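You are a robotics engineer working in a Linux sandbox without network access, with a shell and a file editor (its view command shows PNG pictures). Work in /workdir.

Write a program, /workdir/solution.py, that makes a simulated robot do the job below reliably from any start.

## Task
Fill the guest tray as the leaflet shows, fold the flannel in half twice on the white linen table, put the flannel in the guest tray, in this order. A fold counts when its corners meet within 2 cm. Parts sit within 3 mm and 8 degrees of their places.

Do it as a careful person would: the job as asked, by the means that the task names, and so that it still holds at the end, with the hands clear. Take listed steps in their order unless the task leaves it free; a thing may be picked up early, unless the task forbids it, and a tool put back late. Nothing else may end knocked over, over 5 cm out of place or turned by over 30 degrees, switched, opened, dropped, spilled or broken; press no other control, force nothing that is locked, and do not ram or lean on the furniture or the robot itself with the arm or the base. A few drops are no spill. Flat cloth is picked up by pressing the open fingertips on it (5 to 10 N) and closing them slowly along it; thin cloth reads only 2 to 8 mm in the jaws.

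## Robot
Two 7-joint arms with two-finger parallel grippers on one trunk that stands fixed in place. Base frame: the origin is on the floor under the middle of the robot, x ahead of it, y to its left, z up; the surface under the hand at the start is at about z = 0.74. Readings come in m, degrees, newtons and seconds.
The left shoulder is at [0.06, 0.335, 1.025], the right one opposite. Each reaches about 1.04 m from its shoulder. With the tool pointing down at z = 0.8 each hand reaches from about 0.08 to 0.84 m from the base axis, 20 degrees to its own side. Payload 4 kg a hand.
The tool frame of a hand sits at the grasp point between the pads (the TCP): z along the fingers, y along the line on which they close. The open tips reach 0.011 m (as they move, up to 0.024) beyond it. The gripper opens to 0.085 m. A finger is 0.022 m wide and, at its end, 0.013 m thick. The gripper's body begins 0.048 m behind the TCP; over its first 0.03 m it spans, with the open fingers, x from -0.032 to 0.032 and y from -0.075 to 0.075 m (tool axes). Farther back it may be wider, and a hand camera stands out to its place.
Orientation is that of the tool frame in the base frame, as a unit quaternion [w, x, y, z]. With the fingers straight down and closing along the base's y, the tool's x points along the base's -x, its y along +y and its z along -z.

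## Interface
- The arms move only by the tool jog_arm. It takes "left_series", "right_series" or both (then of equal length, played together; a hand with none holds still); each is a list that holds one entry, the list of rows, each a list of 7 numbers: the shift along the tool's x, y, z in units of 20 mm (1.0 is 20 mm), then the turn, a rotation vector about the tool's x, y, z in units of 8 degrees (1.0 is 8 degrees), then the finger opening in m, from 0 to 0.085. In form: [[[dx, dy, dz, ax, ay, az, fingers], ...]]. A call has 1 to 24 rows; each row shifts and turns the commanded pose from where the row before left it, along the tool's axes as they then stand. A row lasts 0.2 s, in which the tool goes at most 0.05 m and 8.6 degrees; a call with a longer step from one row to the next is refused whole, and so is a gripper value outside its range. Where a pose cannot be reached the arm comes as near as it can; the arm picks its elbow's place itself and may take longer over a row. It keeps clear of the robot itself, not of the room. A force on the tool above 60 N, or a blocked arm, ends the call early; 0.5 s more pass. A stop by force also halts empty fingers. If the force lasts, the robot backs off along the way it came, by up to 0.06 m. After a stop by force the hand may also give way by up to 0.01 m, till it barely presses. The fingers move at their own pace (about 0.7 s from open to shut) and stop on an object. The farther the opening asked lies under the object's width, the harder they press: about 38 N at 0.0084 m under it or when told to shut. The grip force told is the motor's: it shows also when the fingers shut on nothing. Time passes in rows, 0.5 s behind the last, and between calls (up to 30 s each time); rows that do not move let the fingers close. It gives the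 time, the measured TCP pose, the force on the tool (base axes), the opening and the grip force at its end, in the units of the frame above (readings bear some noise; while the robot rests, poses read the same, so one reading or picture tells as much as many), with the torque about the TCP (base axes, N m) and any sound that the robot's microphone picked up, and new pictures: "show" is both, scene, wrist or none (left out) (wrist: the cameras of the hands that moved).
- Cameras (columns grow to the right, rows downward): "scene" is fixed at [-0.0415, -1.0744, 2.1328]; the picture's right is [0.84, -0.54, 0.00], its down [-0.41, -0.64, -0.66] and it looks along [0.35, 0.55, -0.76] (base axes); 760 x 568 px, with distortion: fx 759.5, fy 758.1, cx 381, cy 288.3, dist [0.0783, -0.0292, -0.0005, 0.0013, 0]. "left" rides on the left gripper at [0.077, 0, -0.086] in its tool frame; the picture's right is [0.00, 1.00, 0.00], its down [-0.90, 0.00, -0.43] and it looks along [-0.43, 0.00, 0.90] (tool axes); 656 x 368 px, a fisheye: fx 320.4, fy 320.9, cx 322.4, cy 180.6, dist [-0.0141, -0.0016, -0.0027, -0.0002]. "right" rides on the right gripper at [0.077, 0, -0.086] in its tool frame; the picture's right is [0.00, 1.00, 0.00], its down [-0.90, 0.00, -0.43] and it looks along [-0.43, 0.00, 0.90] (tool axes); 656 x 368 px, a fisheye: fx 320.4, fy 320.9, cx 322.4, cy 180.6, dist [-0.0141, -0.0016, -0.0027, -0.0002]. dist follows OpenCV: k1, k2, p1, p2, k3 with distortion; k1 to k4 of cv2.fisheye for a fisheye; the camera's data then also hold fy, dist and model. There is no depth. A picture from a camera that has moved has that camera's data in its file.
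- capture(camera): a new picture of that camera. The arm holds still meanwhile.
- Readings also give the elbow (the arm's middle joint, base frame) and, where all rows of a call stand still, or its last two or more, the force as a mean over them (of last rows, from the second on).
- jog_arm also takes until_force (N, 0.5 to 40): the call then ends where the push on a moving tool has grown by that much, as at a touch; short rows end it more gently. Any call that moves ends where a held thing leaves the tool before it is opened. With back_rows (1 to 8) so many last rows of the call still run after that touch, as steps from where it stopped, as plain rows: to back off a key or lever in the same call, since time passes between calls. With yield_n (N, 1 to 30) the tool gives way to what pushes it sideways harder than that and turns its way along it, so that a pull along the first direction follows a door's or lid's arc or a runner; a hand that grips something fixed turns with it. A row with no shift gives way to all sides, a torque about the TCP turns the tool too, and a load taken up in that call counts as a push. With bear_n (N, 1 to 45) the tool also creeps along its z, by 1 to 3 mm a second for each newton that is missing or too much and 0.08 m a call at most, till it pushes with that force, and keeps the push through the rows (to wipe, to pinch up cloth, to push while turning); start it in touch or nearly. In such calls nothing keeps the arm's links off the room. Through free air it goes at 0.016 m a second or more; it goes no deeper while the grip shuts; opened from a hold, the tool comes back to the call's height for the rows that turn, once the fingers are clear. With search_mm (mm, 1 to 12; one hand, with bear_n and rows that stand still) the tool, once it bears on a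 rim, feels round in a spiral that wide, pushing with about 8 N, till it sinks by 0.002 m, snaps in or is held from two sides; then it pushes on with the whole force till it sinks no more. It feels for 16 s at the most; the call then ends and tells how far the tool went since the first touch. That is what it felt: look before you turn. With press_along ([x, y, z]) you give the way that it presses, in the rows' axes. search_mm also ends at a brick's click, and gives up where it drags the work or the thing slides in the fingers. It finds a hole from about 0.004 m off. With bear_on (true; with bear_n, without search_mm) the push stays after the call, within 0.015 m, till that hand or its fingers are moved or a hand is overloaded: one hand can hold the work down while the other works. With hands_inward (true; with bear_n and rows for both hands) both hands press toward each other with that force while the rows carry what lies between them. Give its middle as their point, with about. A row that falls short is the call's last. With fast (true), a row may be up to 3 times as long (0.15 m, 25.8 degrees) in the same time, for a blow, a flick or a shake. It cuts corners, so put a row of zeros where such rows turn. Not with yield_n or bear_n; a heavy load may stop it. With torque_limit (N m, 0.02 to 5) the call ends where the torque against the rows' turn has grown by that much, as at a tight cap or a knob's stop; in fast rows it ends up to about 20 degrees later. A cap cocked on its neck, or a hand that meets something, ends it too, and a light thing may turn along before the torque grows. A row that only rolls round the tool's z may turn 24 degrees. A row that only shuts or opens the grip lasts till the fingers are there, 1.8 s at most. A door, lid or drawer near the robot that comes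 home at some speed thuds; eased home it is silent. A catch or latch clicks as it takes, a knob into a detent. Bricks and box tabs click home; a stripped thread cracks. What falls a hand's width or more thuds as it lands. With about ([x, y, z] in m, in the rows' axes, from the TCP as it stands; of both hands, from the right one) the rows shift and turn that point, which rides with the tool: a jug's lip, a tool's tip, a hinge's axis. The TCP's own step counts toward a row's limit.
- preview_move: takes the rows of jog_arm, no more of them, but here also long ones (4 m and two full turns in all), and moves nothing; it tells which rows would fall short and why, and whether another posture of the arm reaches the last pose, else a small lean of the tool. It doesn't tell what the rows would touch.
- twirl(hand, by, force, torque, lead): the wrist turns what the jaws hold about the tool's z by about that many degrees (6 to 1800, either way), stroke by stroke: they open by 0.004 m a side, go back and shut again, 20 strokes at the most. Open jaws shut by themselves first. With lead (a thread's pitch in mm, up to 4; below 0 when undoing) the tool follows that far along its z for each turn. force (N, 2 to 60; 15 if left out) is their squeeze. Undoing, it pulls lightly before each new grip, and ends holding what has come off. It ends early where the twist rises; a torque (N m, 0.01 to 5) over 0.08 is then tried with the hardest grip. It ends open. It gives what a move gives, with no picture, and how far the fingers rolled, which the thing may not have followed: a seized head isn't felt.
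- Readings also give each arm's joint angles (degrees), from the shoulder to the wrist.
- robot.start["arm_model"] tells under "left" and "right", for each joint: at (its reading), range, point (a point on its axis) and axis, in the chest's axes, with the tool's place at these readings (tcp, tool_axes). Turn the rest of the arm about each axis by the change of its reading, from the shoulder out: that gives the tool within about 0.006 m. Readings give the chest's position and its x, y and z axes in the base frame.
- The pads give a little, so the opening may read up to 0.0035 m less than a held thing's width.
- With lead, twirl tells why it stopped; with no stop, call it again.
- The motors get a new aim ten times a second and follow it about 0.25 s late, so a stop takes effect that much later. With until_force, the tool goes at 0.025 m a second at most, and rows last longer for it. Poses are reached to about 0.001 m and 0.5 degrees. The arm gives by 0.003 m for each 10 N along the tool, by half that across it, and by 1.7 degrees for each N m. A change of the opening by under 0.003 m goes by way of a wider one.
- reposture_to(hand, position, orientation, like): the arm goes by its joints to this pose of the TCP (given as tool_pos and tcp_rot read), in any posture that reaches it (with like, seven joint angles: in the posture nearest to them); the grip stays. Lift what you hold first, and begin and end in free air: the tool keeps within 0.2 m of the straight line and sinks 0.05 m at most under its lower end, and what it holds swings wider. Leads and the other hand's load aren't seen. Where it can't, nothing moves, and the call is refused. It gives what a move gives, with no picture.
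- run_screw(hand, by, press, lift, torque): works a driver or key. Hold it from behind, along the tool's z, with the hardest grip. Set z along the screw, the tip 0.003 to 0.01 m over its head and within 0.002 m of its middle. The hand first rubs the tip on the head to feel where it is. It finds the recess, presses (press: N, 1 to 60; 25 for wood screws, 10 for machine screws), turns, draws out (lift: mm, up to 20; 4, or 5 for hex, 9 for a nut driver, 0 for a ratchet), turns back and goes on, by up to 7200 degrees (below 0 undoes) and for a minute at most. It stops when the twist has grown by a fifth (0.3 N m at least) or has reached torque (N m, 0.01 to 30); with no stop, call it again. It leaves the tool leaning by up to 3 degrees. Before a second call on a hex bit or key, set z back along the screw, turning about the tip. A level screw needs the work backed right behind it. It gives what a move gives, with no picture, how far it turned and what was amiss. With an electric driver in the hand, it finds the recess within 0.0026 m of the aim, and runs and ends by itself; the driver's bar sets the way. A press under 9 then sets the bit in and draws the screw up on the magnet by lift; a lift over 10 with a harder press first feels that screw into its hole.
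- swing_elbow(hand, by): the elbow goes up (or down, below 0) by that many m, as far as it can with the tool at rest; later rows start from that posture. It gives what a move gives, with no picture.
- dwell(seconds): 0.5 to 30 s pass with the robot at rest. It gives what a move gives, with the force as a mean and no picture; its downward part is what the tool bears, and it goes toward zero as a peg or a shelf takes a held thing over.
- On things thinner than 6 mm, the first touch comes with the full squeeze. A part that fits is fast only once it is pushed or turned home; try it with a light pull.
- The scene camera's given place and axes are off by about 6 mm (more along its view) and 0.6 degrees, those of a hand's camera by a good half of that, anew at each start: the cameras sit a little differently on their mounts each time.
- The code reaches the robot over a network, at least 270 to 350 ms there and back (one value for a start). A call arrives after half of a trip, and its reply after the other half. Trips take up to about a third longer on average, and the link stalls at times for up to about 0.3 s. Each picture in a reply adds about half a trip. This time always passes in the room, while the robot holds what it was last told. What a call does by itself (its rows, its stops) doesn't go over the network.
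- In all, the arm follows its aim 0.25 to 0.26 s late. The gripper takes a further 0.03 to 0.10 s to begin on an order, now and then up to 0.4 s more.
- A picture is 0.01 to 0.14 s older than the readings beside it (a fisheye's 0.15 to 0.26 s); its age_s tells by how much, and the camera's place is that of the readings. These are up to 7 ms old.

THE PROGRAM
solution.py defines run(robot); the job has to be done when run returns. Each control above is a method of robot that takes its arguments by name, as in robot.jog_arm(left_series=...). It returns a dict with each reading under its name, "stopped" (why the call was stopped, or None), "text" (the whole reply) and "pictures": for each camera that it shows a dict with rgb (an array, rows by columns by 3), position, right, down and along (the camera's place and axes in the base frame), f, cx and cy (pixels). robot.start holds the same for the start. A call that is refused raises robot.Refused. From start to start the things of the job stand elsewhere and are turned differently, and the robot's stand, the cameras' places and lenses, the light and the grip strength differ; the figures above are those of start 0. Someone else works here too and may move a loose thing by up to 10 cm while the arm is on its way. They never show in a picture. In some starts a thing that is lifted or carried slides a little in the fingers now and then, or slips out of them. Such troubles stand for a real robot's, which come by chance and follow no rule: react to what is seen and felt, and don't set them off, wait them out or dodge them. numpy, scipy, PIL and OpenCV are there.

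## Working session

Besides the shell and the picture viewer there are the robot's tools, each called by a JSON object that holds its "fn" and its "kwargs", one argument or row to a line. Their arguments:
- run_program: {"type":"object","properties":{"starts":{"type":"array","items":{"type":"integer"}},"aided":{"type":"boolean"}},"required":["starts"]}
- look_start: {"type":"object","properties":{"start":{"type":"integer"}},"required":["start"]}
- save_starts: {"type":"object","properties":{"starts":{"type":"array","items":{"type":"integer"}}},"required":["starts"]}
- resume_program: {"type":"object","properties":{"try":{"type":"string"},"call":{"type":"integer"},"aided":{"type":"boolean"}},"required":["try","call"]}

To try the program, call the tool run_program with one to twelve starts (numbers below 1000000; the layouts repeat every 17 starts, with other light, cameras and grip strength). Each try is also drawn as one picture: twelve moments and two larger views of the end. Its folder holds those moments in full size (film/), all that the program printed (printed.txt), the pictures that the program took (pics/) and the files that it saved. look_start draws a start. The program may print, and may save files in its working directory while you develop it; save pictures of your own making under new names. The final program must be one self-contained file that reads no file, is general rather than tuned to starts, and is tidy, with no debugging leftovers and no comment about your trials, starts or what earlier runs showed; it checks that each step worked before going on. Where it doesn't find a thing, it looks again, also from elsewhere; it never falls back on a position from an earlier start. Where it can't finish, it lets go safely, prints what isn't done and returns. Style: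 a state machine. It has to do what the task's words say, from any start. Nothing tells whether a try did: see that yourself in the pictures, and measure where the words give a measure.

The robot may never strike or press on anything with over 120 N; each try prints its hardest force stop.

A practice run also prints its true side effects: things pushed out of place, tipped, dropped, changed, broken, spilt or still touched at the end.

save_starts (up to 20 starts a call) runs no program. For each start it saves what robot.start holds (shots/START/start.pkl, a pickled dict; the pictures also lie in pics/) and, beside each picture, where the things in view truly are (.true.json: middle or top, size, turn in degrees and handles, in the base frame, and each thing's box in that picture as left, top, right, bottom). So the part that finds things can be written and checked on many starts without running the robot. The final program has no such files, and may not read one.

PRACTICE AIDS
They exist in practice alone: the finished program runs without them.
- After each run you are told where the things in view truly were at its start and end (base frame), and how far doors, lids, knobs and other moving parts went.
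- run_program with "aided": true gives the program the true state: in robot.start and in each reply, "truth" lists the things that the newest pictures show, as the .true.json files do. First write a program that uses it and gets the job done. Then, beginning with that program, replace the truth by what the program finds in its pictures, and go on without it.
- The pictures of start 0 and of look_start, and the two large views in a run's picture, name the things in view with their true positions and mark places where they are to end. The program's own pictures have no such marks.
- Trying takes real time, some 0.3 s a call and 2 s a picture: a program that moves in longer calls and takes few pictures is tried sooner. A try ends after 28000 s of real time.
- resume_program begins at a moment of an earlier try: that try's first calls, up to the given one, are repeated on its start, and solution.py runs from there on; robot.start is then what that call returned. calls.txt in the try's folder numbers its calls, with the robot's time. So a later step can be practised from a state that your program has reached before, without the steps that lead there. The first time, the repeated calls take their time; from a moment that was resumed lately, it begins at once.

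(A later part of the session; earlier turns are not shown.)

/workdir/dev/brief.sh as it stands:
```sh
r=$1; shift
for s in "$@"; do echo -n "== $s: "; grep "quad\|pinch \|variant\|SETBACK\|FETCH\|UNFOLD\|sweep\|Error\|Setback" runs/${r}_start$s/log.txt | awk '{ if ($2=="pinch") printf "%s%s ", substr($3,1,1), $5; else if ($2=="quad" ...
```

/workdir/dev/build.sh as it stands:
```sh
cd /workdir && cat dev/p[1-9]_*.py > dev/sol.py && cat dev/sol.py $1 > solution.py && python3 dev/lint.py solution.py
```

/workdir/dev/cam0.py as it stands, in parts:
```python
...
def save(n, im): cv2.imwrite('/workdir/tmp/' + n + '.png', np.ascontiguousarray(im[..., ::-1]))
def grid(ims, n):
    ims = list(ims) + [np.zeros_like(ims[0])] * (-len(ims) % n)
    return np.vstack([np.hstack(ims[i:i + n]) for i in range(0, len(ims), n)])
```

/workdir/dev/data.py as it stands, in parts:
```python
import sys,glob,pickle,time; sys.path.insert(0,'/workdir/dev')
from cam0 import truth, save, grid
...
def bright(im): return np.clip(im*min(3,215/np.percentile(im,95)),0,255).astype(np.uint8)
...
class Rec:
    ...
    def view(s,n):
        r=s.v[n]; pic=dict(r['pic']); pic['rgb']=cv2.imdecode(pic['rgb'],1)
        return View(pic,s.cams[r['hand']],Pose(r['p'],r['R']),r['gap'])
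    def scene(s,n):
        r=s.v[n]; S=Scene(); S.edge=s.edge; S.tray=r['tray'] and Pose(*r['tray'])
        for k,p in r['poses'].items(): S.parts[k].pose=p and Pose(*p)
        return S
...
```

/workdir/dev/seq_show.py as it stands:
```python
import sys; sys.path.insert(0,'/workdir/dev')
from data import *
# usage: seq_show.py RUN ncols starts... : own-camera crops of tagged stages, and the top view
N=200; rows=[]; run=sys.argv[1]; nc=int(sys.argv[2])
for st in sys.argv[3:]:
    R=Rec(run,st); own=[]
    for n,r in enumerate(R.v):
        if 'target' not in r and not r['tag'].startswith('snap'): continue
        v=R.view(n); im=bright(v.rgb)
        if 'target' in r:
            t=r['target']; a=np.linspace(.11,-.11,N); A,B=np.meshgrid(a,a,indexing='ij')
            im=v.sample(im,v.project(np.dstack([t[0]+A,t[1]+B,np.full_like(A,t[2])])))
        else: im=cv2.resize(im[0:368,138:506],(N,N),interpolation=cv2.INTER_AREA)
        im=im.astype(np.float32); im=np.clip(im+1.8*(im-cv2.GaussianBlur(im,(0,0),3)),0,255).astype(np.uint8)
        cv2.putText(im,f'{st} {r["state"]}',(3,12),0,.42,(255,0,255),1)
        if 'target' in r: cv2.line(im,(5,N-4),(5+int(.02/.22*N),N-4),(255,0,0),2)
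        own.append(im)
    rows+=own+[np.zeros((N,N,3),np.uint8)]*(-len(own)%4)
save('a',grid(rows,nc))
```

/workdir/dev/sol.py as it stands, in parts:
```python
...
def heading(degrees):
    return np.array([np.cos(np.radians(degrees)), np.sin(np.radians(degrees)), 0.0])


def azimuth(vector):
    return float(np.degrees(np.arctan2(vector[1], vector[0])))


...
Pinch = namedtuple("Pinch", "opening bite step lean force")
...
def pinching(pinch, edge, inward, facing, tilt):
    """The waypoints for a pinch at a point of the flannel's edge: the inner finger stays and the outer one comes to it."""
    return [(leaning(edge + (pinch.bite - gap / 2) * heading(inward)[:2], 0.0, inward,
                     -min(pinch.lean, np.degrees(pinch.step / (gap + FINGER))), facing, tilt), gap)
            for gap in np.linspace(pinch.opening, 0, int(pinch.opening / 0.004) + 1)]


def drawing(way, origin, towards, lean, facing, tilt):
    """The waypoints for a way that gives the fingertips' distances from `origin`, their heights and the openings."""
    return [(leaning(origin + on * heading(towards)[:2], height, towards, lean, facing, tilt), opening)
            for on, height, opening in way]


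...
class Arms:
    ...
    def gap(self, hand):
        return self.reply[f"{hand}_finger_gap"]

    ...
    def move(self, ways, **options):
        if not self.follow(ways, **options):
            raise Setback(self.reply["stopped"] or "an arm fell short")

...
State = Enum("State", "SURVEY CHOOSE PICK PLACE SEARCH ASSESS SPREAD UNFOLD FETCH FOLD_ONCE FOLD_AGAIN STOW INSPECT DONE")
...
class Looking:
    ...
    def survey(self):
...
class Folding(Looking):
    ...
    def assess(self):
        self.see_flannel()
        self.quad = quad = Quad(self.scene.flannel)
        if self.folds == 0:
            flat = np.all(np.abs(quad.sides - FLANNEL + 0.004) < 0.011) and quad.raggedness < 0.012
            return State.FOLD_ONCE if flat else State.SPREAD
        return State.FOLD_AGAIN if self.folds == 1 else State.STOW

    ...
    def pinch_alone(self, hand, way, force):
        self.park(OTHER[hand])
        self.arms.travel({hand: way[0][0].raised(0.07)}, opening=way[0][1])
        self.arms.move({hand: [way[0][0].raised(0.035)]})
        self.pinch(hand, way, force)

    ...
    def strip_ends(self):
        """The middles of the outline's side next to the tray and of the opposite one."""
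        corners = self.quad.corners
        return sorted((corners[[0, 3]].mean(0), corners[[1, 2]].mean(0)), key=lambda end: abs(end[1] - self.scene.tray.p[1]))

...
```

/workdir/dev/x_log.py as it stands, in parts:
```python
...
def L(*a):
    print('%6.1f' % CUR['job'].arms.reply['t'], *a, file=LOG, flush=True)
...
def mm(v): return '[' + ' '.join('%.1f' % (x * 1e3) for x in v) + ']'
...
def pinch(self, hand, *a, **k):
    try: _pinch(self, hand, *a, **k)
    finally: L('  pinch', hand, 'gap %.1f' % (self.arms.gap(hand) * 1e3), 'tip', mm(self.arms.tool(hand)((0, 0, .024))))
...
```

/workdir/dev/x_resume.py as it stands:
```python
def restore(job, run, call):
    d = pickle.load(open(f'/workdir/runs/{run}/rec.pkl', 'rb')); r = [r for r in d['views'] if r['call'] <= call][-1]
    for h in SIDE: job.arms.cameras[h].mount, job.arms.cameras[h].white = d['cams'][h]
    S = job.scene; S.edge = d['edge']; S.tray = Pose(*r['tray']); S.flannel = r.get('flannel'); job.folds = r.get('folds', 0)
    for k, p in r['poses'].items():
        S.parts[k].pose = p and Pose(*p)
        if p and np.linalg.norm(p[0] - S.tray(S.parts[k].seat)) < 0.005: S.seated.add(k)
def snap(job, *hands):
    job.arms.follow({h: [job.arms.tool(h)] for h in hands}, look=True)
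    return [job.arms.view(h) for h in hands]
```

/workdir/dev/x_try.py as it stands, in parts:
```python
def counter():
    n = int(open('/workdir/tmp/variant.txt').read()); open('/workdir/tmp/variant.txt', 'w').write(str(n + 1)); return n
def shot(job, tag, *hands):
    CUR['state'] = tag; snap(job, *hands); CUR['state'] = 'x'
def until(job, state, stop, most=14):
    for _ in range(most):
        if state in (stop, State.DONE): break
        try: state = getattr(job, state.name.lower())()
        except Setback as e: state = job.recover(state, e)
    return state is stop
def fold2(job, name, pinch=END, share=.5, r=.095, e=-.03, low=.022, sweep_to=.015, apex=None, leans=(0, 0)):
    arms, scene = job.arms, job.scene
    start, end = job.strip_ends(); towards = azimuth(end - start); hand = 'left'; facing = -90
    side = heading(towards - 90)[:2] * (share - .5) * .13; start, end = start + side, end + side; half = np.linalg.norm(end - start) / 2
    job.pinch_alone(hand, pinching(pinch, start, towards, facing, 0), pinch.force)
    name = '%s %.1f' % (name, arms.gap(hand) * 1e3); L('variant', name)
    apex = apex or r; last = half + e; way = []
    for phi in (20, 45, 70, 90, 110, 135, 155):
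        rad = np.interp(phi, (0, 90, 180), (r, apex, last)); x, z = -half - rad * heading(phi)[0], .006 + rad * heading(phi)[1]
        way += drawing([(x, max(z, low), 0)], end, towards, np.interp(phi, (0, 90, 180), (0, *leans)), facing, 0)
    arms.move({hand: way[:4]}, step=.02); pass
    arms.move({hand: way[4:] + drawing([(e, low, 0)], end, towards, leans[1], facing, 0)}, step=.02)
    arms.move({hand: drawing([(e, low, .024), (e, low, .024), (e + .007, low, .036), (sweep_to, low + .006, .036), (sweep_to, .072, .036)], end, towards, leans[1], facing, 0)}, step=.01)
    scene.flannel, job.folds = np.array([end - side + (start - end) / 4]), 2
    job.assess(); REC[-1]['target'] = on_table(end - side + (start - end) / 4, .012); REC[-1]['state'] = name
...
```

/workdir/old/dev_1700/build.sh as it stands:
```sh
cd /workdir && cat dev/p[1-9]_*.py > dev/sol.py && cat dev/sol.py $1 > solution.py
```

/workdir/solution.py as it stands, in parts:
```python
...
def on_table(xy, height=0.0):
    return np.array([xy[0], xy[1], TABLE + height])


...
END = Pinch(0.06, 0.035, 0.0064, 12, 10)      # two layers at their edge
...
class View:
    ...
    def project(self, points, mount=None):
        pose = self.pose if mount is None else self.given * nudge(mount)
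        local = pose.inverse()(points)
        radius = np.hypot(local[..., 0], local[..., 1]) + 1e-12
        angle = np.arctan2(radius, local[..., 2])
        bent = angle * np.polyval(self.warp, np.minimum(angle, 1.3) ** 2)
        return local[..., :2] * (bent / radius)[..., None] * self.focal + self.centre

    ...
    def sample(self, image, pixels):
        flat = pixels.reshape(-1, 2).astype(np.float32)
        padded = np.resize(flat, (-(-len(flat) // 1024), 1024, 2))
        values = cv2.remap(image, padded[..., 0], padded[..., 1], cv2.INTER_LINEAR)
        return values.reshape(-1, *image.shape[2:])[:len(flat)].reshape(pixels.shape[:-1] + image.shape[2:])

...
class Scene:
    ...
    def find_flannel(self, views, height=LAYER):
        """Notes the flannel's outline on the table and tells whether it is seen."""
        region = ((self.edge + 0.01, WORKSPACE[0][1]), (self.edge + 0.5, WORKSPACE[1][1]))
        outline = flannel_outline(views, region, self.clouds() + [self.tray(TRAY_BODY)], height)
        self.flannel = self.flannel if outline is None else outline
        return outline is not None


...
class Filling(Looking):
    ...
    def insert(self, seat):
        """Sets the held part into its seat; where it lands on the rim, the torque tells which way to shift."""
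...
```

{"fn": "run_program", "kwargs": {
  "starts": [0,4,5,8,10,11,12,14],
  "aided": true
}}

```text
start 0: the program ran to its end; ended at 508 s after 182 calls; force stops 0; side effects: none; picture: runs/049_start0/film.png
truly, at the start (base frame, m): guest tray middle [0.603, -0.04, 0.754], turned -71.0 degrees; guest soap dish middle [0.428, -0.256, 0.753], turned -95.0 degrees; guest soap middle [0.385, -0.364, 0.751], turned -47.0 degrees; rinsing tumbler middle [0.707, -0.283, 0.783], turned -47.0 degrees; cotton pad jar middle [0.825, -0.258, 0.763], turned 97.0 degrees; jar lid middle [0.529, -0.511, 0.755], turned -13.0 degrees; small shampoo bottle middle [0.563, -0.401, 0.78], turned -155.0 degrees; small conditioner bottle middle [0.699, -0.464, 0.78], turned 71.0 degrees; small lotion bottle middle [0.456, -0.4, 0.78], turned 4.0 degrees; flannel middle [0.632, 0.219, 0.758]; white linen table top [0.685, 0.05, 0.74], turned 90.0 degrees; guest tray top [0.527, -0.065, 0.746], turned -71.0 degrees; guest tray leaflet middle [0.929, 0.05, 0.873], turned -90.0 degrees
truly, at the end (base frame, m): guest tray middle [0.603, -0.04, 0.754], turned -71.0 degrees; guest soap dish middle [0.428, -0.256, 0.753], turned -95.0 degrees; guest soap middle [0.385, -0.364, 0.751], turned -47.0 degrees; rinsing tumbler middle [0.707, -0.283, 0.783], turned -47.0 degrees; cotton pad jar middle [0.825, -0.258, 0.763], turned 97.0 degrees; jar lid middle [0.529, -0.511, 0.755], turned -13.0 degrees; small shampoo bottle middle [0.563, -0.401, 0.78], turned -155.0 degrees; small conditioner bottle middle [0.699, -0.464, 0.78], turned 71.0 degrees; small lotion bottle middle [0.456, -0.4, 0.78], turned 4.0 degrees; flannel middle [0.597, 0.372, 0.755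]; white linen table top [0.685, 0.05, 0.74], turned 90.0 degrees; guest tray top [0.527, -0.065, 0.746], turned -71.0 degrees
UNFOLD: the fingers did not catch the flannel
SPREAD: stopped in row 4 (left hand): the held thing left the tool; the commanded pose is now the measured one
FOLD_ONCE: stopped in row 4 (right hand): the held thing left the tool; the commanded pose is now the measured one

start 4: the program ran to its end; ended at 258 s after 80 calls; force stops 0; side effects: guest flannel is still touched; picture: runs/049_start4/film.png
truly, at the start (base frame, m): guest tray middle [0.714, -0.116, 0.754], turned -78.0 degrees; guest soap dish middle [0.639, -0.347, 0.753], turned -90.0 degrees; guest soap middle [0.591, -0.477, 0.751], turned 9.0 degrees; rinsing tumbler middle [0.775, -0.464, 0.783], turned 20.0 degrees; cotton pad jar middle [0.554, -0.359, 0.763], turned 18.0 degrees; jar lid middle [0.79, -0.34, 0.755], turned -149.0 degrees; small shampoo bottle middle [0.48, -0.493, 0.78], turned 140.0 degrees; small conditioner bottle middle [0.686, -0.477, 0.78], turned 81.0 degrees; small lotion bottle middle [0.619, -0.568, 0.78], turned 48.0 degrees; flannel middle [0.611, 0.119, 0.755]; white linen table top [0.785, -0.05, 0.74], turned 90.0 degrees; guest tray top [0.635, -0.133, 0.746], turned -78.0 degrees
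truly, at the end (base frame, m): guest tray middle [0.714, -0.116, 0.754], turned -78.0 degrees; guest soap dish middle [0.639, -0.347, 0.753], turned -90.0 degrees; guest soap middle [0.591, -0.477, 0.751], turned 9.0 degrees; rinsing tumbler middle [0.775, -0.464, 0.783], turned 20.0 degrees; cotton pad jar middle [0.554, -0.359, 0.763], turned 18.0 degrees; jar lid middle [0.79, -0.34, 0.755], turned -149.0 degrees; small shampoo bottle middle [0.48, -0.493, 0.78], turned 140.0 degrees; small conditioner bottle middle [0.686, -0.477, 0.78], turned 81.0 degrees; small lotion bottle middle [0.619, -0.568, 0.78], turned 48.0 degrees; flannel middle [0.638, 0.17, 0.749]; white linen table top [0.785, -0.05, 0.74], turned 90.0 degrees; guest tray top [0.635, -0.133, 0.746], turned -78.0 degrees; guest tray leaflet middle [1.023, -0.041, 0.873], turned -90.0 degrees
EXC Setback('an arm fell short')

start 5: the program ran to its end; ended at 360 s after 123 calls; force stops 0; side effects: guest flannel on the floor; picture: runs/049_start5/film.png
truly, at the start (base frame, m): guest tray middle [0.614, -0.087, 0.754], turned 75.0 degrees; guest soap dish middle [0.475, -0.342, 0.753], turned -18.0 degrees; guest soap middle [0.604, -0.548, 0.751], turned -155.0 degrees; rinsing tumbler middle [0.92, -0.328, 0.783], turned -111.0 degrees; cotton pad jar middle [0.573, -0.343, 0.763], turned 11.0 degrees; jar lid middle [0.742, -0.427, 0.755], turned -160.0 degrees; small shampoo bottle middle [0.798, -0.353, 0.78], turned -140.0 degrees; small conditioner bottle middle [0.646, -0.363, 0.78], turned 55.0 degrees; small lotion bottle middle [0.583, -0.422, 0.78], turned 169.0 degrees; flannel middle [0.592, 0.209, 0.755]; white linen table top [0.735, 0.0, 0.74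], turned 90.0 degrees; guest tray top [0.692, -0.107, 0.746], turned 75.0 degrees
truly, at the end (base frame, m): guest tray middle [0.614, -0.087, 0.754], turned 75.0 degrees; guest soap dish middle [0.475, -0.342, 0.753], turned -18.0 degrees; guest soap middle [0.604, -0.548, 0.751], turned -155.0 degrees; rinsing tumbler middle [0.92, -0.328, 0.783], turned -111.0 degrees; cotton pad jar middle [0.573, -0.343, 0.763], turned 11.0 degrees; jar lid middle [0.742, -0.427, 0.755], turned -160.0 degrees; small shampoo bottle middle [0.798, -0.353, 0.78], turned -140.0 degrees; small conditioner bottle middle [0.646, -0.363, 0.78], turned 55.0 degrees; small lotion bottle middle [0.583, -0.422, 0.78], turned 169.0 degrees; flannel middle [0.359, 0.189, 0.009]; white linen table top [0.735, 0.0, 0.74], turned 90.0 degrees; guest tray top [0.692, -0.107, 0.746], turned 75.0 degrees; guest tray leaflet middle [0.949, 0.046, 0.873], turned -95.0 degrees
SPREAD: stopped in row 14 (left hand): the held thing left the tool; the commanded pose is now the measured one
ASSESS: the flannel is not where it was

start 8: the program ran to its end; ended at 485 s after 160 calls; force stops 0; side effects: none; picture: runs/049_start8/film.png
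truly, at the start (base frame, m): guest tray middle [0.605, -0.124, 0.754], turned -72.0 degrees; guest soap dish middle [0.546, -0.336, 0.753], turned -160.0 degrees; guest soap middle [0.424, -0.413, 0.751], turned -66.0 degrees; rinsing tumbler middle [0.533, -0.446, 0.783], turned 99.0 degrees; cotton pad jar middle [0.413, -0.558, 0.763], turned 98.0 degrees; jar lid middle [0.834, -0.325, 0.755], turned -29.0 degrees; small shampoo bottle middle [0.353, -0.473, 0.78], turned 103.0 degrees; small conditioner bottle middle [0.667, -0.425, 0.78], turned 94.0 degrees; small lotion bottle middle [0.4, -0.347, 0.78], turned -89.0 degrees; flannel middle [0.503, 0.083, 0.757]; white linen table top [0.685, -0.05, 0.74], turned 90.0 degrees; guest tray top [0.528, -0.149, 0.746], turned -72.0 degrees
truly, at the end (base frame, m): guest tray middle [0.605, -0.124, 0.754], turned -72.0 degrees; guest soap dish middle [0.546, -0.336, 0.753], turned -160.0 degrees; guest soap middle [0.424, -0.413, 0.751], turned -66.0 degrees; rinsing tumbler middle [0.533, -0.446, 0.783], turned 99.0 degrees; cotton pad jar middle [0.413, -0.558, 0.763], turned 98.0 degrees; jar lid middle [0.834, -0.325, 0.755], turned -29.0 degrees; small shampoo bottle middle [0.353, -0.473, 0.78], turned 103.0 degrees; small conditioner bottle middle [0.667, -0.425, 0.78], turned 94.0 degrees; small lotion bottle middle [0.4, -0.347, 0.78], turned -89.0 degrees; flannel middle [0.594, 0.296, 0.754]; white linen table top [0.685, -0.05, 0.74], turned 90.0 degrees; guest tray top [0.528, -0.149, 0.746], turned -72.0 degrees

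start 10: the program ran to its end; ended at 342 s after 114 calls; force stops 0; side effects: guest flannel on the floor; picture: runs/049_start10/film.png
truly, at the start (base frame, m): guest tray middle [0.61, -0.04, 0.754], turned -89.0 degrees; guest soap dish middle [0.522, -0.211, 0.753], turned 70.0 degrees; guest soap middle [0.509, -0.37, 0.751], turned -166.0 degrees; rinsing tumbler middle [0.867, -0.32, 0.783], turned -167.0 degrees; cotton pad jar middle [0.567, -0.453, 0.763], turned -130.0 degrees; jar lid middle [0.689, -0.235, 0.755], turned -103.0 degrees; small shampoo bottle middle [0.772, -0.32, 0.78], turned 60.0 degrees; small conditioner bottle middle [0.581, -0.354, 0.78], turned 81.0 degrees; small lotion bottle middle [0.764, -0.406, 0.78], turned -88.0 degrees; flannel middle [0.645, 0.327, 0.756]; white linen table top [0.735, 0.1, 0.74], turned 90.0 degrees; guest tray top [0.529, -0.042, 0.746], turned -89.0 degrees
truly, at the end (base frame, m): guest tray middle [0.61, -0.04, 0.754], turned -89.0 degrees; guest soap dish middle [0.522, -0.211, 0.753], turned 70.0 degrees; guest soap middle [0.509, -0.37, 0.751], turned -166.0 degrees; rinsing tumbler middle [0.867, -0.32, 0.783], turned -167.0 degrees; cotton pad jar middle [0.567, -0.453, 0.763], turned -130.0 degrees; jar lid middle [0.689, -0.235, 0.755], turned -103.0 degrees; small shampoo bottle middle [0.772, -0.32, 0.78], turned 60.0 degrees; small conditioner bottle middle [0.581, -0.354, 0.78], turned 81.0 degrees; small lotion bottle middle [0.764, -0.406, 0.78], turned -88.0 degrees; flannel middle [0.357, 0.362, 0.013]; white linen table top [0.735, 0.1, 0.74], turned 90.0 degrees; guest tray top [0.529, -0.042, 0.746], turned -89.0 degrees; guest tray leaflet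 middle [0.942, 0.031, 0.873], turned -99.0 degrees
SPREAD: the fingers did not catch the flannel
SPREAD: stopped in row 4 (right hand): the held thing left the tool; the commanded pose is now the measured one
ASSESS: the flannel is not where it was

start 11: the program ran to its end; ended at 293 s after 90 calls; force stops 0; side effects: none; picture: runs/049_start11/film.png
truly, at the start (base frame, m): guest tray middle [0.601, -0.127, 0.754], turned 86.0 degrees; guest soap dish middle [0.485, -0.381, 0.753], turned -88.0 degrees; guest soap middle [0.536, -0.505, 0.751], turned -166.0 degrees; rinsing tumbler middle [0.736, -0.518, 0.783], turned -176.0 degrees; cotton pad jar middle [0.683, -0.379, 0.763], turned -163.0 degrees; jar lid middle [0.631, -0.511, 0.755], turned 3.0 degrees; small shampoo bottle middle [0.426, -0.59, 0.78], turned 120.0 degrees; small conditioner bottle middle [0.564, -0.391, 0.78], turned -174.0 degrees; small lotion bottle middle [0.471, -0.463, 0.78], turned 19.0 degrees; flannel middle [0.568, 0.195, 0.756]; white linen table top [0.735, -0.05, 0.74], turned 90.0 degrees; guest tray top [0.682, -0.133, 0.746], turned 86.0 degrees
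truly, at the end (base frame, m): guest tray middle [0.601, -0.127, 0.754], turned 86.0 degrees; guest soap dish middle [0.485, -0.381, 0.753], turned -88.0 degrees; guest soap middle [0.536, -0.505, 0.751], turned -166.0 degrees; rinsing tumbler middle [0.736, -0.518, 0.783], turned -176.0 degrees; cotton pad jar middle [0.683, -0.379, 0.763], turned -163.0 degrees; jar lid middle [0.631, -0.511, 0.755], turned 3.0 degrees; small shampoo bottle middle [0.426, -0.59, 0.78], turned 120.0 degrees; small conditioner bottle middle [0.564, -0.391, 0.78], turned -174.0 degrees; small lotion bottle middle [0.471, -0.463, 0.78], turned 19.0 degrees; flannel middle [0.578, 0.159, 0.75]; white linen table top [0.735, -0.05, 0.74], turned 90.0 degrees; guest tray top [0.682, -0.133, 0.746], turned 86.0 degrees; guest tray leaflet middle [0.911, -0.112, 0.873], turned -91.0 degrees
EXC Setback('an arm fell short')

start 12: the program ran to its end; ended at 359 s after 119 calls; force stops 0; side effects: guest tray is still touched; guest flannel is still touched; picture: runs/049_start12/film.png
truly, at the start (base frame, m): guest tray middle [0.568, -0.06, 0.754], turned -103.0 degrees; guest soap dish middle [0.398, -0.266, 0.753], turned -120.0 degrees; guest soap middle [0.602, -0.375, 0.751], turned -165.0 degrees; rinsing tumbler middle [0.758, -0.337, 0.783], turned 121.0 degrees; cotton pad jar middle [0.669, -0.453, 0.763], turned 61.0 degrees; jar lid middle [0.521, -0.305, 0.755], turned 18.0 degrees; small shampoo bottle middle [0.382, -0.377, 0.78], turned 162.0 degrees; small conditioner bottle middle [0.594, -0.232, 0.78], turned -31.0 degrees; small lotion bottle middle [0.631, -0.302, 0.78], turned -94.0 degrees; flannel middle [0.569, 0.277, 0.757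]; white linen table top [0.685, 0.05, 0.74], turned 90.0 degrees; guest tray top [0.489, -0.043, 0.746], turned -103.0 degrees; guest tray leaflet middle [0.908, -0.036, 0.873], turned -88.0 degrees
truly, at the end (base frame, m): guest tray middle [0.568, -0.06, 0.754], turned -103.0 degrees; guest soap dish middle [0.398, -0.266, 0.753], turned -120.0 degrees; guest soap middle [0.602, -0.375, 0.751], turned -165.0 degrees; rinsing tumbler middle [0.758, -0.337, 0.783], turned 121.0 degrees; cotton pad jar middle [0.669, -0.453, 0.763], turned 61.0 degrees; jar lid middle [0.521, -0.305, 0.755], turned 18.0 degrees; small shampoo bottle middle [0.382, -0.377, 0.78], turned 162.0 degrees; small conditioner bottle middle [0.594, -0.232, 0.78], turned -31.0 degrees; small lotion bottle middle [0.631, -0.302, 0.78], turned -94.0 degrees; flannel middle [0.361, 0.139, 0.757]; white linen table top [0.685, 0.05, 0.74], turned 90.0 degrees; guest tray top [0.489, -0.043, 0.746], turned -103.0 degrees
UNFOLD: the fingers did not catch the flannel
SPREAD: stopped in row 5 (left hand): the held thing left the tool; the commanded pose is now the measured one
SPREAD: stopped in row 7 (right hand): the held thing left the tool; the commanded pose is now the measured one
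SPREAD: stopped in row 4 (left hand): the held thing left the tool; the commanded pose is now the measured one
SPREAD: the fingers did not catch the flannel

start 14: the program ran to its end; ended at 399 s after 130 calls; force stops 0; side effects: none; picture: runs/049_start14/film.png
truly, at the start (base frame, m): guest tray middle [0.588, -0.033, 0.754], turned -90.0 degrees; guest soap dish middle [0.39, -0.198, 0.753], turned -8.0 degrees; guest soap middle [0.428, -0.448, 0.751], turned -154.0 degrees; rinsing tumbler middle [0.63, -0.338, 0.783], turned -85.0 degrees; cotton pad jar middle [0.748, -0.402, 0.763], turned 24.0 degrees; jar lid middle [0.48, -0.204, 0.755], turned -6.0 degrees; small shampoo bottle middle [0.627, -0.259, 0.78], turned 81.0 degrees; small conditioner bottle middle [0.528, -0.364, 0.78], turned 97.0 degrees; small lotion bottle middle [0.412, -0.337, 0.78], turned -82.0 degrees; flannel middle [0.63, 0.277, 0.755]; white linen table top [0.685, 0.05, 0.74], turned 90.0 degrees; guest tray top [0.507, -0.034, 0.746], turned -90.0 degrees
truly, at the end (base frame, m): guest tray middle [0.588, -0.033, 0.754], turned -90.0 degrees; guest soap dish middle [0.39, -0.198, 0.753], turned -8.0 degrees; guest soap middle [0.428, -0.448, 0.751], turned -154.0 degrees; rinsing tumbler middle [0.63, -0.338, 0.783], turned -85.0 degrees; cotton pad jar middle [0.748, -0.402, 0.763], turned 24.0 degrees; jar lid middle [0.48, -0.204, 0.755], turned -6.0 degrees; small shampoo bottle middle [0.627, -0.259, 0.78], turned 81.0 degrees; small conditioner bottle middle [0.528, -0.364, 0.78], turned 97.0 degrees; small lotion bottle middle [0.412, -0.337, 0.78], turned -82.0 degrees; flannel middle [0.596, 0.363, 0.753]; white linen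 table top [0.685, 0.05, 0.74], turned 90.0 degrees; guest tray top [0.507, -0.034, 0.746], turned -90.0 degrees; guest tray leaflet middle [0.911, 0.155, 0.873], turned -91.0 degrees
```

```bash
cd /workdir; sh dev/brief.sh 049 0 4 5 8 10 11 12 14 | sed 's/variant//g; s/  */ /g'; python3 dev/seq_show.py 049 8 0 4 5 8 10 11 12 14
```

```text
== 0: q0(a0.45 r18) r3.6 l4.4 q0(a0.97 r8) l3.3 r3.9 q1(266 131 270 130 r7) l7.2 s9 7.2 | q2(138 145 155 133 r12) stroke z 13.3 | stroke z 13.1 | stroke z 13.1 | 
 UNFOLD l0.3 l9.9 q0(a0.27 r21) r4.6 l8.9 q0(a0.29 r25) r4.5 l3.0 SETBACK stopped in row 4 (left | q0(a0.30 r20) r4.1 l3.6 q0(a0.97 r5) l2.2 r3.1 SETBACK stopped in row 4 (right | q0(a0.97 r4) l3.2 r3.7 q1(268 129 261 129 r6) l10.3 s0 10.3 | q2(141 139 146 132 r5) stroke z 13.6 | stroke z 13.5 | stroke z 14.0 | 
== 4: q0(a0.46 r22) r3.9 l4.4 q0(a0.97 r8) l3.1 r4.4 q1(268 131 265 130 r5) l8.0 s9 8.0 | q2(138 142 146 137 r10) stroke z 16.0 | stroke z 15.8 | stroke z 15.6 | 
 UNFOLD l4.1 Setback(self.reply["stopped"] or "an arm fell short") | an arm fell short | 
== 5: q0(a0.43 r17) r2.7 l3.3 q0(a0.95 r8) r2.4 l8.4 q0(a0.97 r5) l6.8 r3.9 q1(267 131 265 129 r3) l11.0 s0 11.0 | q2(145 143 142 137 r6) stroke z 13.5 | stroke z 13.4 | stroke z 13.5 | 
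 UNFOLD l7.2 q0(a0.39 r17) r4.0 l2.5 SETBACK stopped in row 14 (left | SETBACK the flannel is not where | 
== 8: q0(a0.45 r21) r3.2 l6.8 q0(a0.96 r7) l4.1 r2.2 q1(265 129 265 130 r3) l7.7 s0 7.7 | q2(136 144 161 141 r14) stroke z 16.1 | stroke z 16.2 | stroke z 15.6 | 
 UNFOLD l3.9 q0(a0.43 r32) r4.0 l3.9 q0(a0.74 r19) r4.0 l3.0 q0(a0.86 r13) r5.4 l4.3 q0(a0.97 r7) l3.1 r2.4 q1(265 129 268 128 r7) l6.4 s9 6.4 | q2(140 143 142 131 r2) stroke z 16.0 | stroke z 16.0 | stroke z 15.9 | 
== 10: q0(a0.43 r20) r3.4 l4.2 q0(a0.96 r8) l5.9 r2.0 q1(269 129 263 129 r8) l8.6 s0 8.6 | q2(144 131 160 139 r11) stroke z 13.6 | stroke z 13.6 | stroke z 13.4 | 
 UNFOLD l7.2 q0(a0.50 r31) r0.0 SETBACK the fingers did not catch | q0(a0.50 r30) r7.2 l5.2 SETBACK stopped in row 4 (right | SETBACK the flannel is not where | 
== 11: q0(a0.45 r20) r2.9 l3.6 q0(a0.96 r9) l7.9 r4.1 q1(260 130 265 127 r5) l6.1 s9 6.1 | q2(133 135 146 130 r3) stroke z 15.3 | stroke z 14.7 | stroke z 14.6 | 
 UNFOLD l4.3 Setback(self.reply["stopped"] or "an arm fell short") | an arm fell short | 
== 12: q0(a0.43 r23) r2.6 l3.6 q0(a0.95 r9) l6.6 r1.8 q1(268 132 263 128 r6) l7.3 s0 7.3 | q2(140 137 160 134 r11) stroke z 21.1 | stroke z 16.3 | stroke z 15.8 | 
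 UNFOLD l0.0 l7.3 q0(a0.33 r22) r3.7 l3.4 SETBACK stopped in row 5 (left | q0(a0.38 r34) r2.7 l3.5 SETBACK stopped in row 7 (right | q0(a0.33 r23) r4.6 l1.7 SETBACK stopped in row 4 (left | q0(a0.19 r9) r0.3 SETBACK the fingers did not catch | 
== 14: q0(a0.46 r24) r2.7 l2.8 q0(a0.96 r8) l3.7 r3.1 q1(266 132 265 128 r5) l7.5 s9 7.5 | q2(139 143 145 130 r3) stroke z 16.0 | stroke z 16.2 | stroke z 16.5 | 
 UNFOLD l3.8 q0(a0.49 r28) r4.2 l2.7 q0(a0.98 r4) l3.3 r2.7 q1(269 132 262 129 r4) l11.4 s0 11.4 | q2(145 138 151 135 r6) stroke z 16.3 | stroke z 15.9 | stroke z 16.3 | 
```

View /workdir/tmp/a.png

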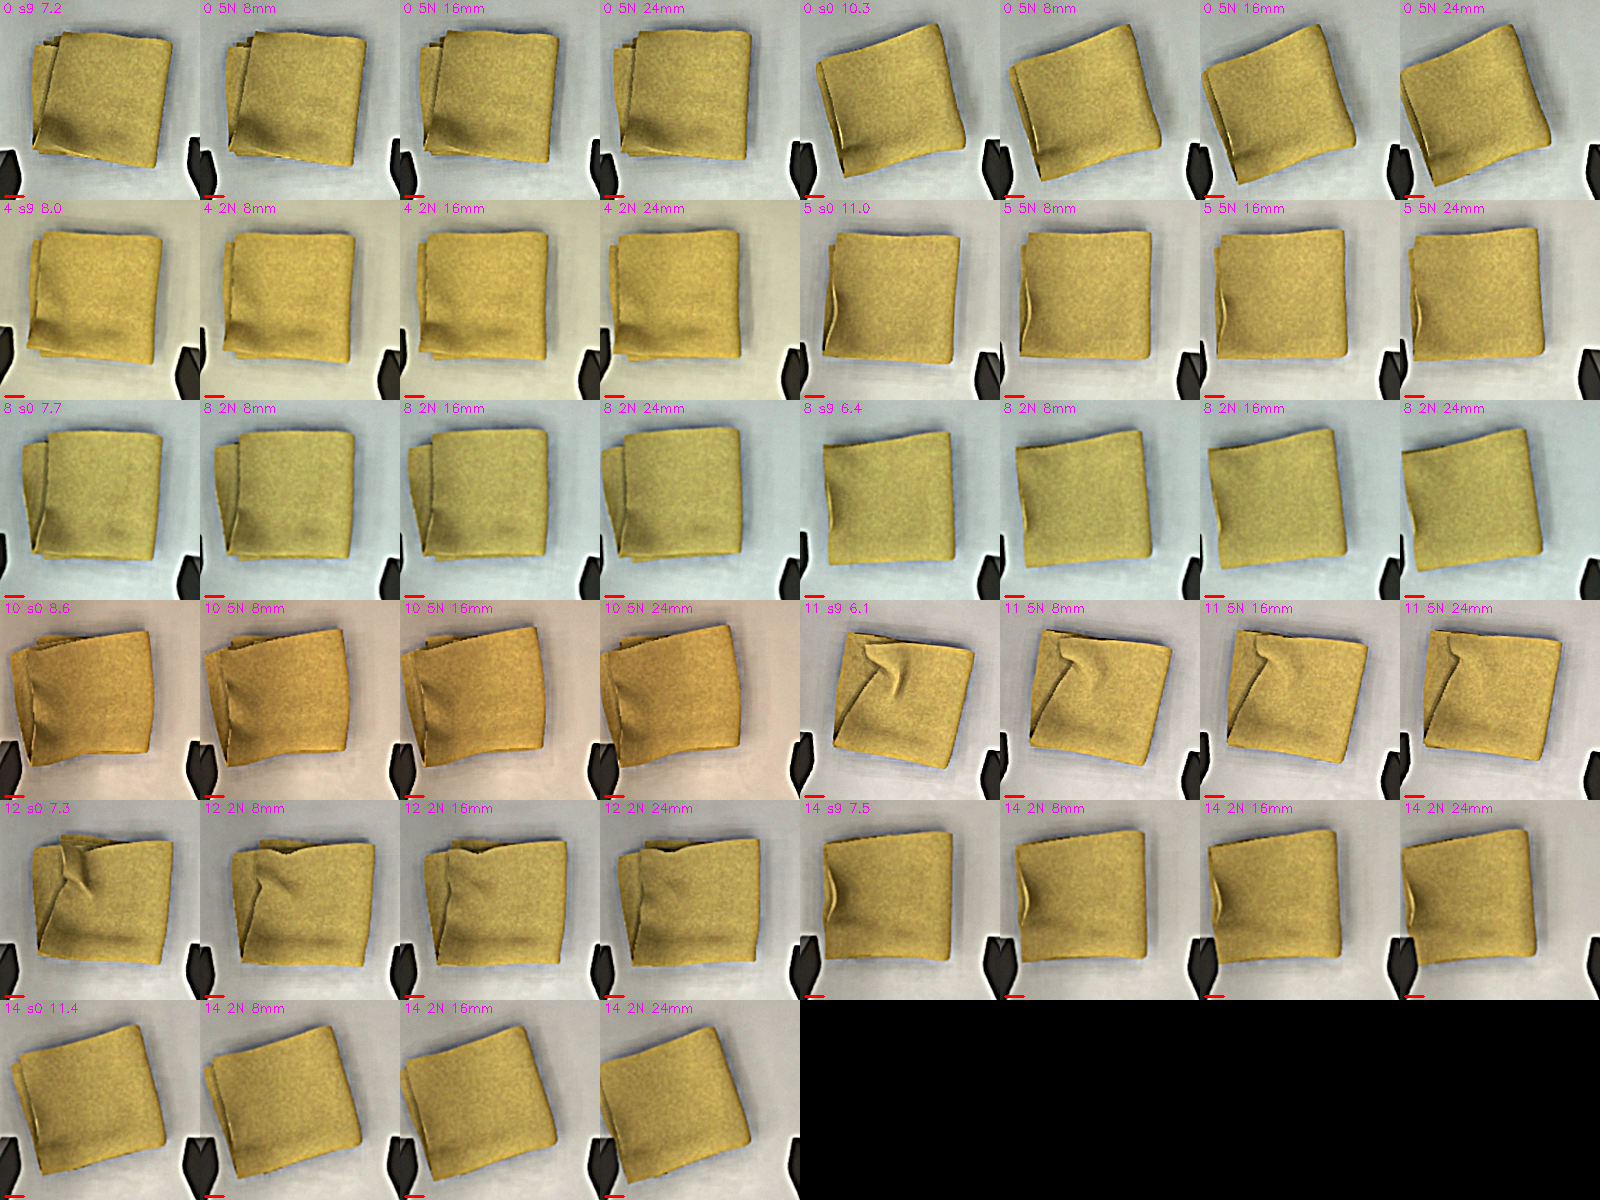

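```bash
cd /workdir
cat > tmp/t23.py <<'EOF'
import sys; sys.path.insert(0,'/workdir/dev')
from data import *
N=200; ims=[]
for d in sorted(glob.glob('/workdir/runs/03[179]_start*')):
    run,st=d.split('/')[-1].split('_start'); R=Rec(run,st); last=None; found=[]
    for n,r in enumerate(R.v):
        if r.get('folds')==2 and r['state']=='assess' and n+1<len(R.v) and R.v[n+1]['state']!='assess' or (r.get('folds')==2 and r['state'] in('top','top2')): found.append(n)
    for n in found[:3]:
        v=R.view(n); S=R.scene(n)
        if not S.find_flannel([v],.007): continue
        t=on_table(S.flannel.mean(0),.012); a=np.linspace(.11,-.11,N); A,B=np.meshgrid(a,a,indexing='ij')
        im=v.sample(bright(v.rgb),v.project(np.dstack([t[0]+A,t[1]+B,np.full_like(A,t[2])]))).astype(np.float32)
        im=np.clip(im+1.8*(im-cv2.GaussianBlur(im,(0,0),3)),0,255).astype(np.uint8)
        cv2.putText(im,f'{run} {st} {R.v[n]["state"]}',(3,12),0,.42,(255,0,255),1); cv2.line(im,(5,N-4),(5+18,N-4),(255,0,0),2); ims.append(im)
print(len(ims)); save('a',grid(ims,8))
EOF
python3 tmp/t23.py; grep -n -A22 "def fold_again" runs/039_start0/solution.py | head -60
```

```text
23
1483:    def fold_again(self):
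1484-        """Lifts the strip by its middle, so that its halves hang together, and draws it over the table's edge."""
1485-        quad, brink = self.quad, np.array([self.scene.edge, self.quad.centre[1]])
1486-        hand = "left" if quad.centre[1] > 0 else "right"
1487-        way, _ = trailing_way(hand, brink, 0, 90 * SIDE[hand], 0, ONTO_TABLE, self.scene.clutter())
1488-        self.pinch_alone(hand, tips_at(quad.centre, 0.0, pointing(quad.yaw)), 0.06)
1489-        self.draw_down(hand, way)
1490-        self.scene.flannel, self.folds = np.array([brink + [0.12, 0]]), 2
1491-        return State.ASSESS
1492-
1493-    def plan_stow(self):
1494-        """The cheapest hand, pose at the flannel's back and way into the tray."""
1495-        scene, quad, clutter = self.scene, self.quad, self.scene.clutter()
1496-        spot = quad.corners[2:].mean(0) - 0.01 * heading(quad.yaw)[:2]
1497-        options = []
1498-        for hand, tilt in product(SIDE, (0, 10, 20, 30)):
1499-            picks = [cheapest(hand, [(leaning(spot, 0.0, quad.yaw, 9, facing, tilt), tilt / 20)], clutter, 0.07)
1500-                     for facing in (90, -90)]
1501-            ways = [trailing_way(hand, scene.tray(COMPARTMENT - [0, side * WALL, 0])[:2], scene.tray.yaw + 90 * side,
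1502-                                 facing, tilt, INTO_TRAY, clutter) for side, facing in product((1, -1), (90, -90))]
1503-            for (pick, pick_price), (way, way_price) in product(picks, ways):
1504-                passage = sweep(hand, pick.raised(HANGING), way[0][0].raised(HANGING - INTO_TRAY[0][1]))
1505-                price = pick_price + way_price + max(strain(hand, tool) for tool in passage) + len(passage) / 10
```

View /workdir/tmp/a.png

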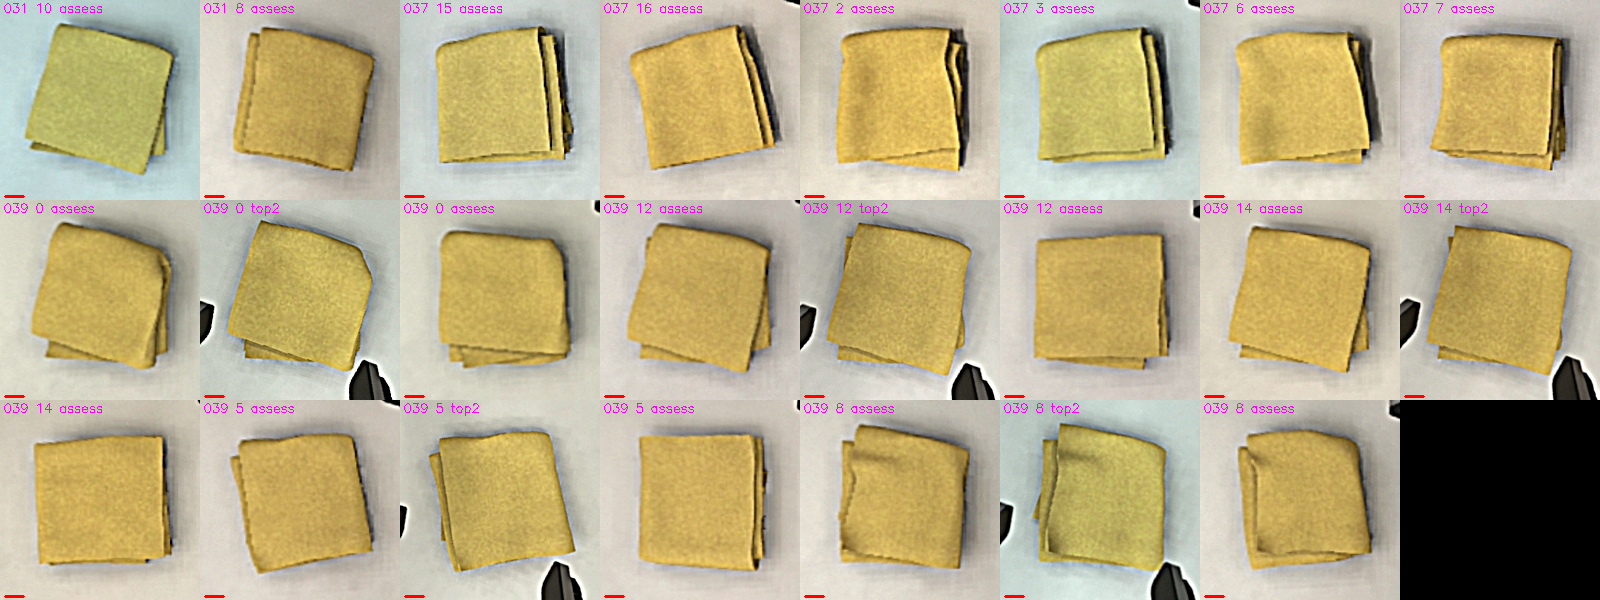

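```bash
cd /workdir
python3 - <<'EOF'
p='dev/x_try.py'; s=open(p).read()
s=s[:s.index("def fold2(")]+'''def fold2(job, name, pinch=END, share=.5, low=.022, sweep_to=.015, lift=.005, wide=.036):
    arms, scene = job.arms, job.scene
    start, end = job.strip_ends(); towards = azimuth(end - start); hand = 'left'; facing = -90
    side = heading(towards - 90)[:2] * (share - .5) * .13; start, end = start + side, end + side; half = np.linalg.norm(end - start) / 2
    job.pinch_alone(hand, pinching(pinch, start, towards, facing, 0), pinch.force)
    name = '%s %.1f' % (name, arms.gap(hand) * 1e3); shot(job, name, hand); L('variant', name)
    r = half - pinch.bite - .003; e = .005 - pinch.bite; way = []
    for phi in (20, 45, 70, 90, 110, 135, 155):
        rad = np.interp(phi, (0, 90, 180), (r, r + lift, half + e)); x, z = -half - rad * heading(phi)[0], .006 + rad * heading(phi)[1]
        way += drawing([(x, max(z, low), 0)], end, towards, 0, facing, 0)
    arms.move({hand: way + drawing([(e, low, 0)], end, towards, 0, facing, 0)}, step=.02); shot(job, 'end', hand)
    arms.move({hand: drawing([(e, low, .024), (e, low, .024), (e + .007, low, wide)], end, towards, 0, facing, 0)}, step=.01); shot(job, 'open', hand)
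    arms.move({hand: drawing([(sweep_to, low + .006, wide), (sweep_to, .072, wide)], end, towards, 0, facing, 0)}, step=.01)
    scene.flannel, job.folds = np.array([end - side + (start - end) / 4]), 2
    job.assess(); REC[-1]['target'] = on_table(end - side + (start - end) / 4, .012); REC[-1]['state'] = name
V = [dict(name='P1', pinch=Pinch(.064, .055, .0064, 10, 10), sweep_to=.025), dict(name='P2', pinch=Pinch(.05, .066, 0, 0, 10), sweep_to=.025)]
def dev_run(job):
    first = counter(); job.survey()
    if until(job, State.ASSESS, State.FOLD_AGAIN, 20): fold2(job, **V[first % len(V)])
'''
open(p,'w').write(s)
EOF
echo 0 > tmp/variant.txt; sh dev/build.sh "dev/x_log.py dev/x_resume.py dev/x_try.py"
```

```text
(no output)
```

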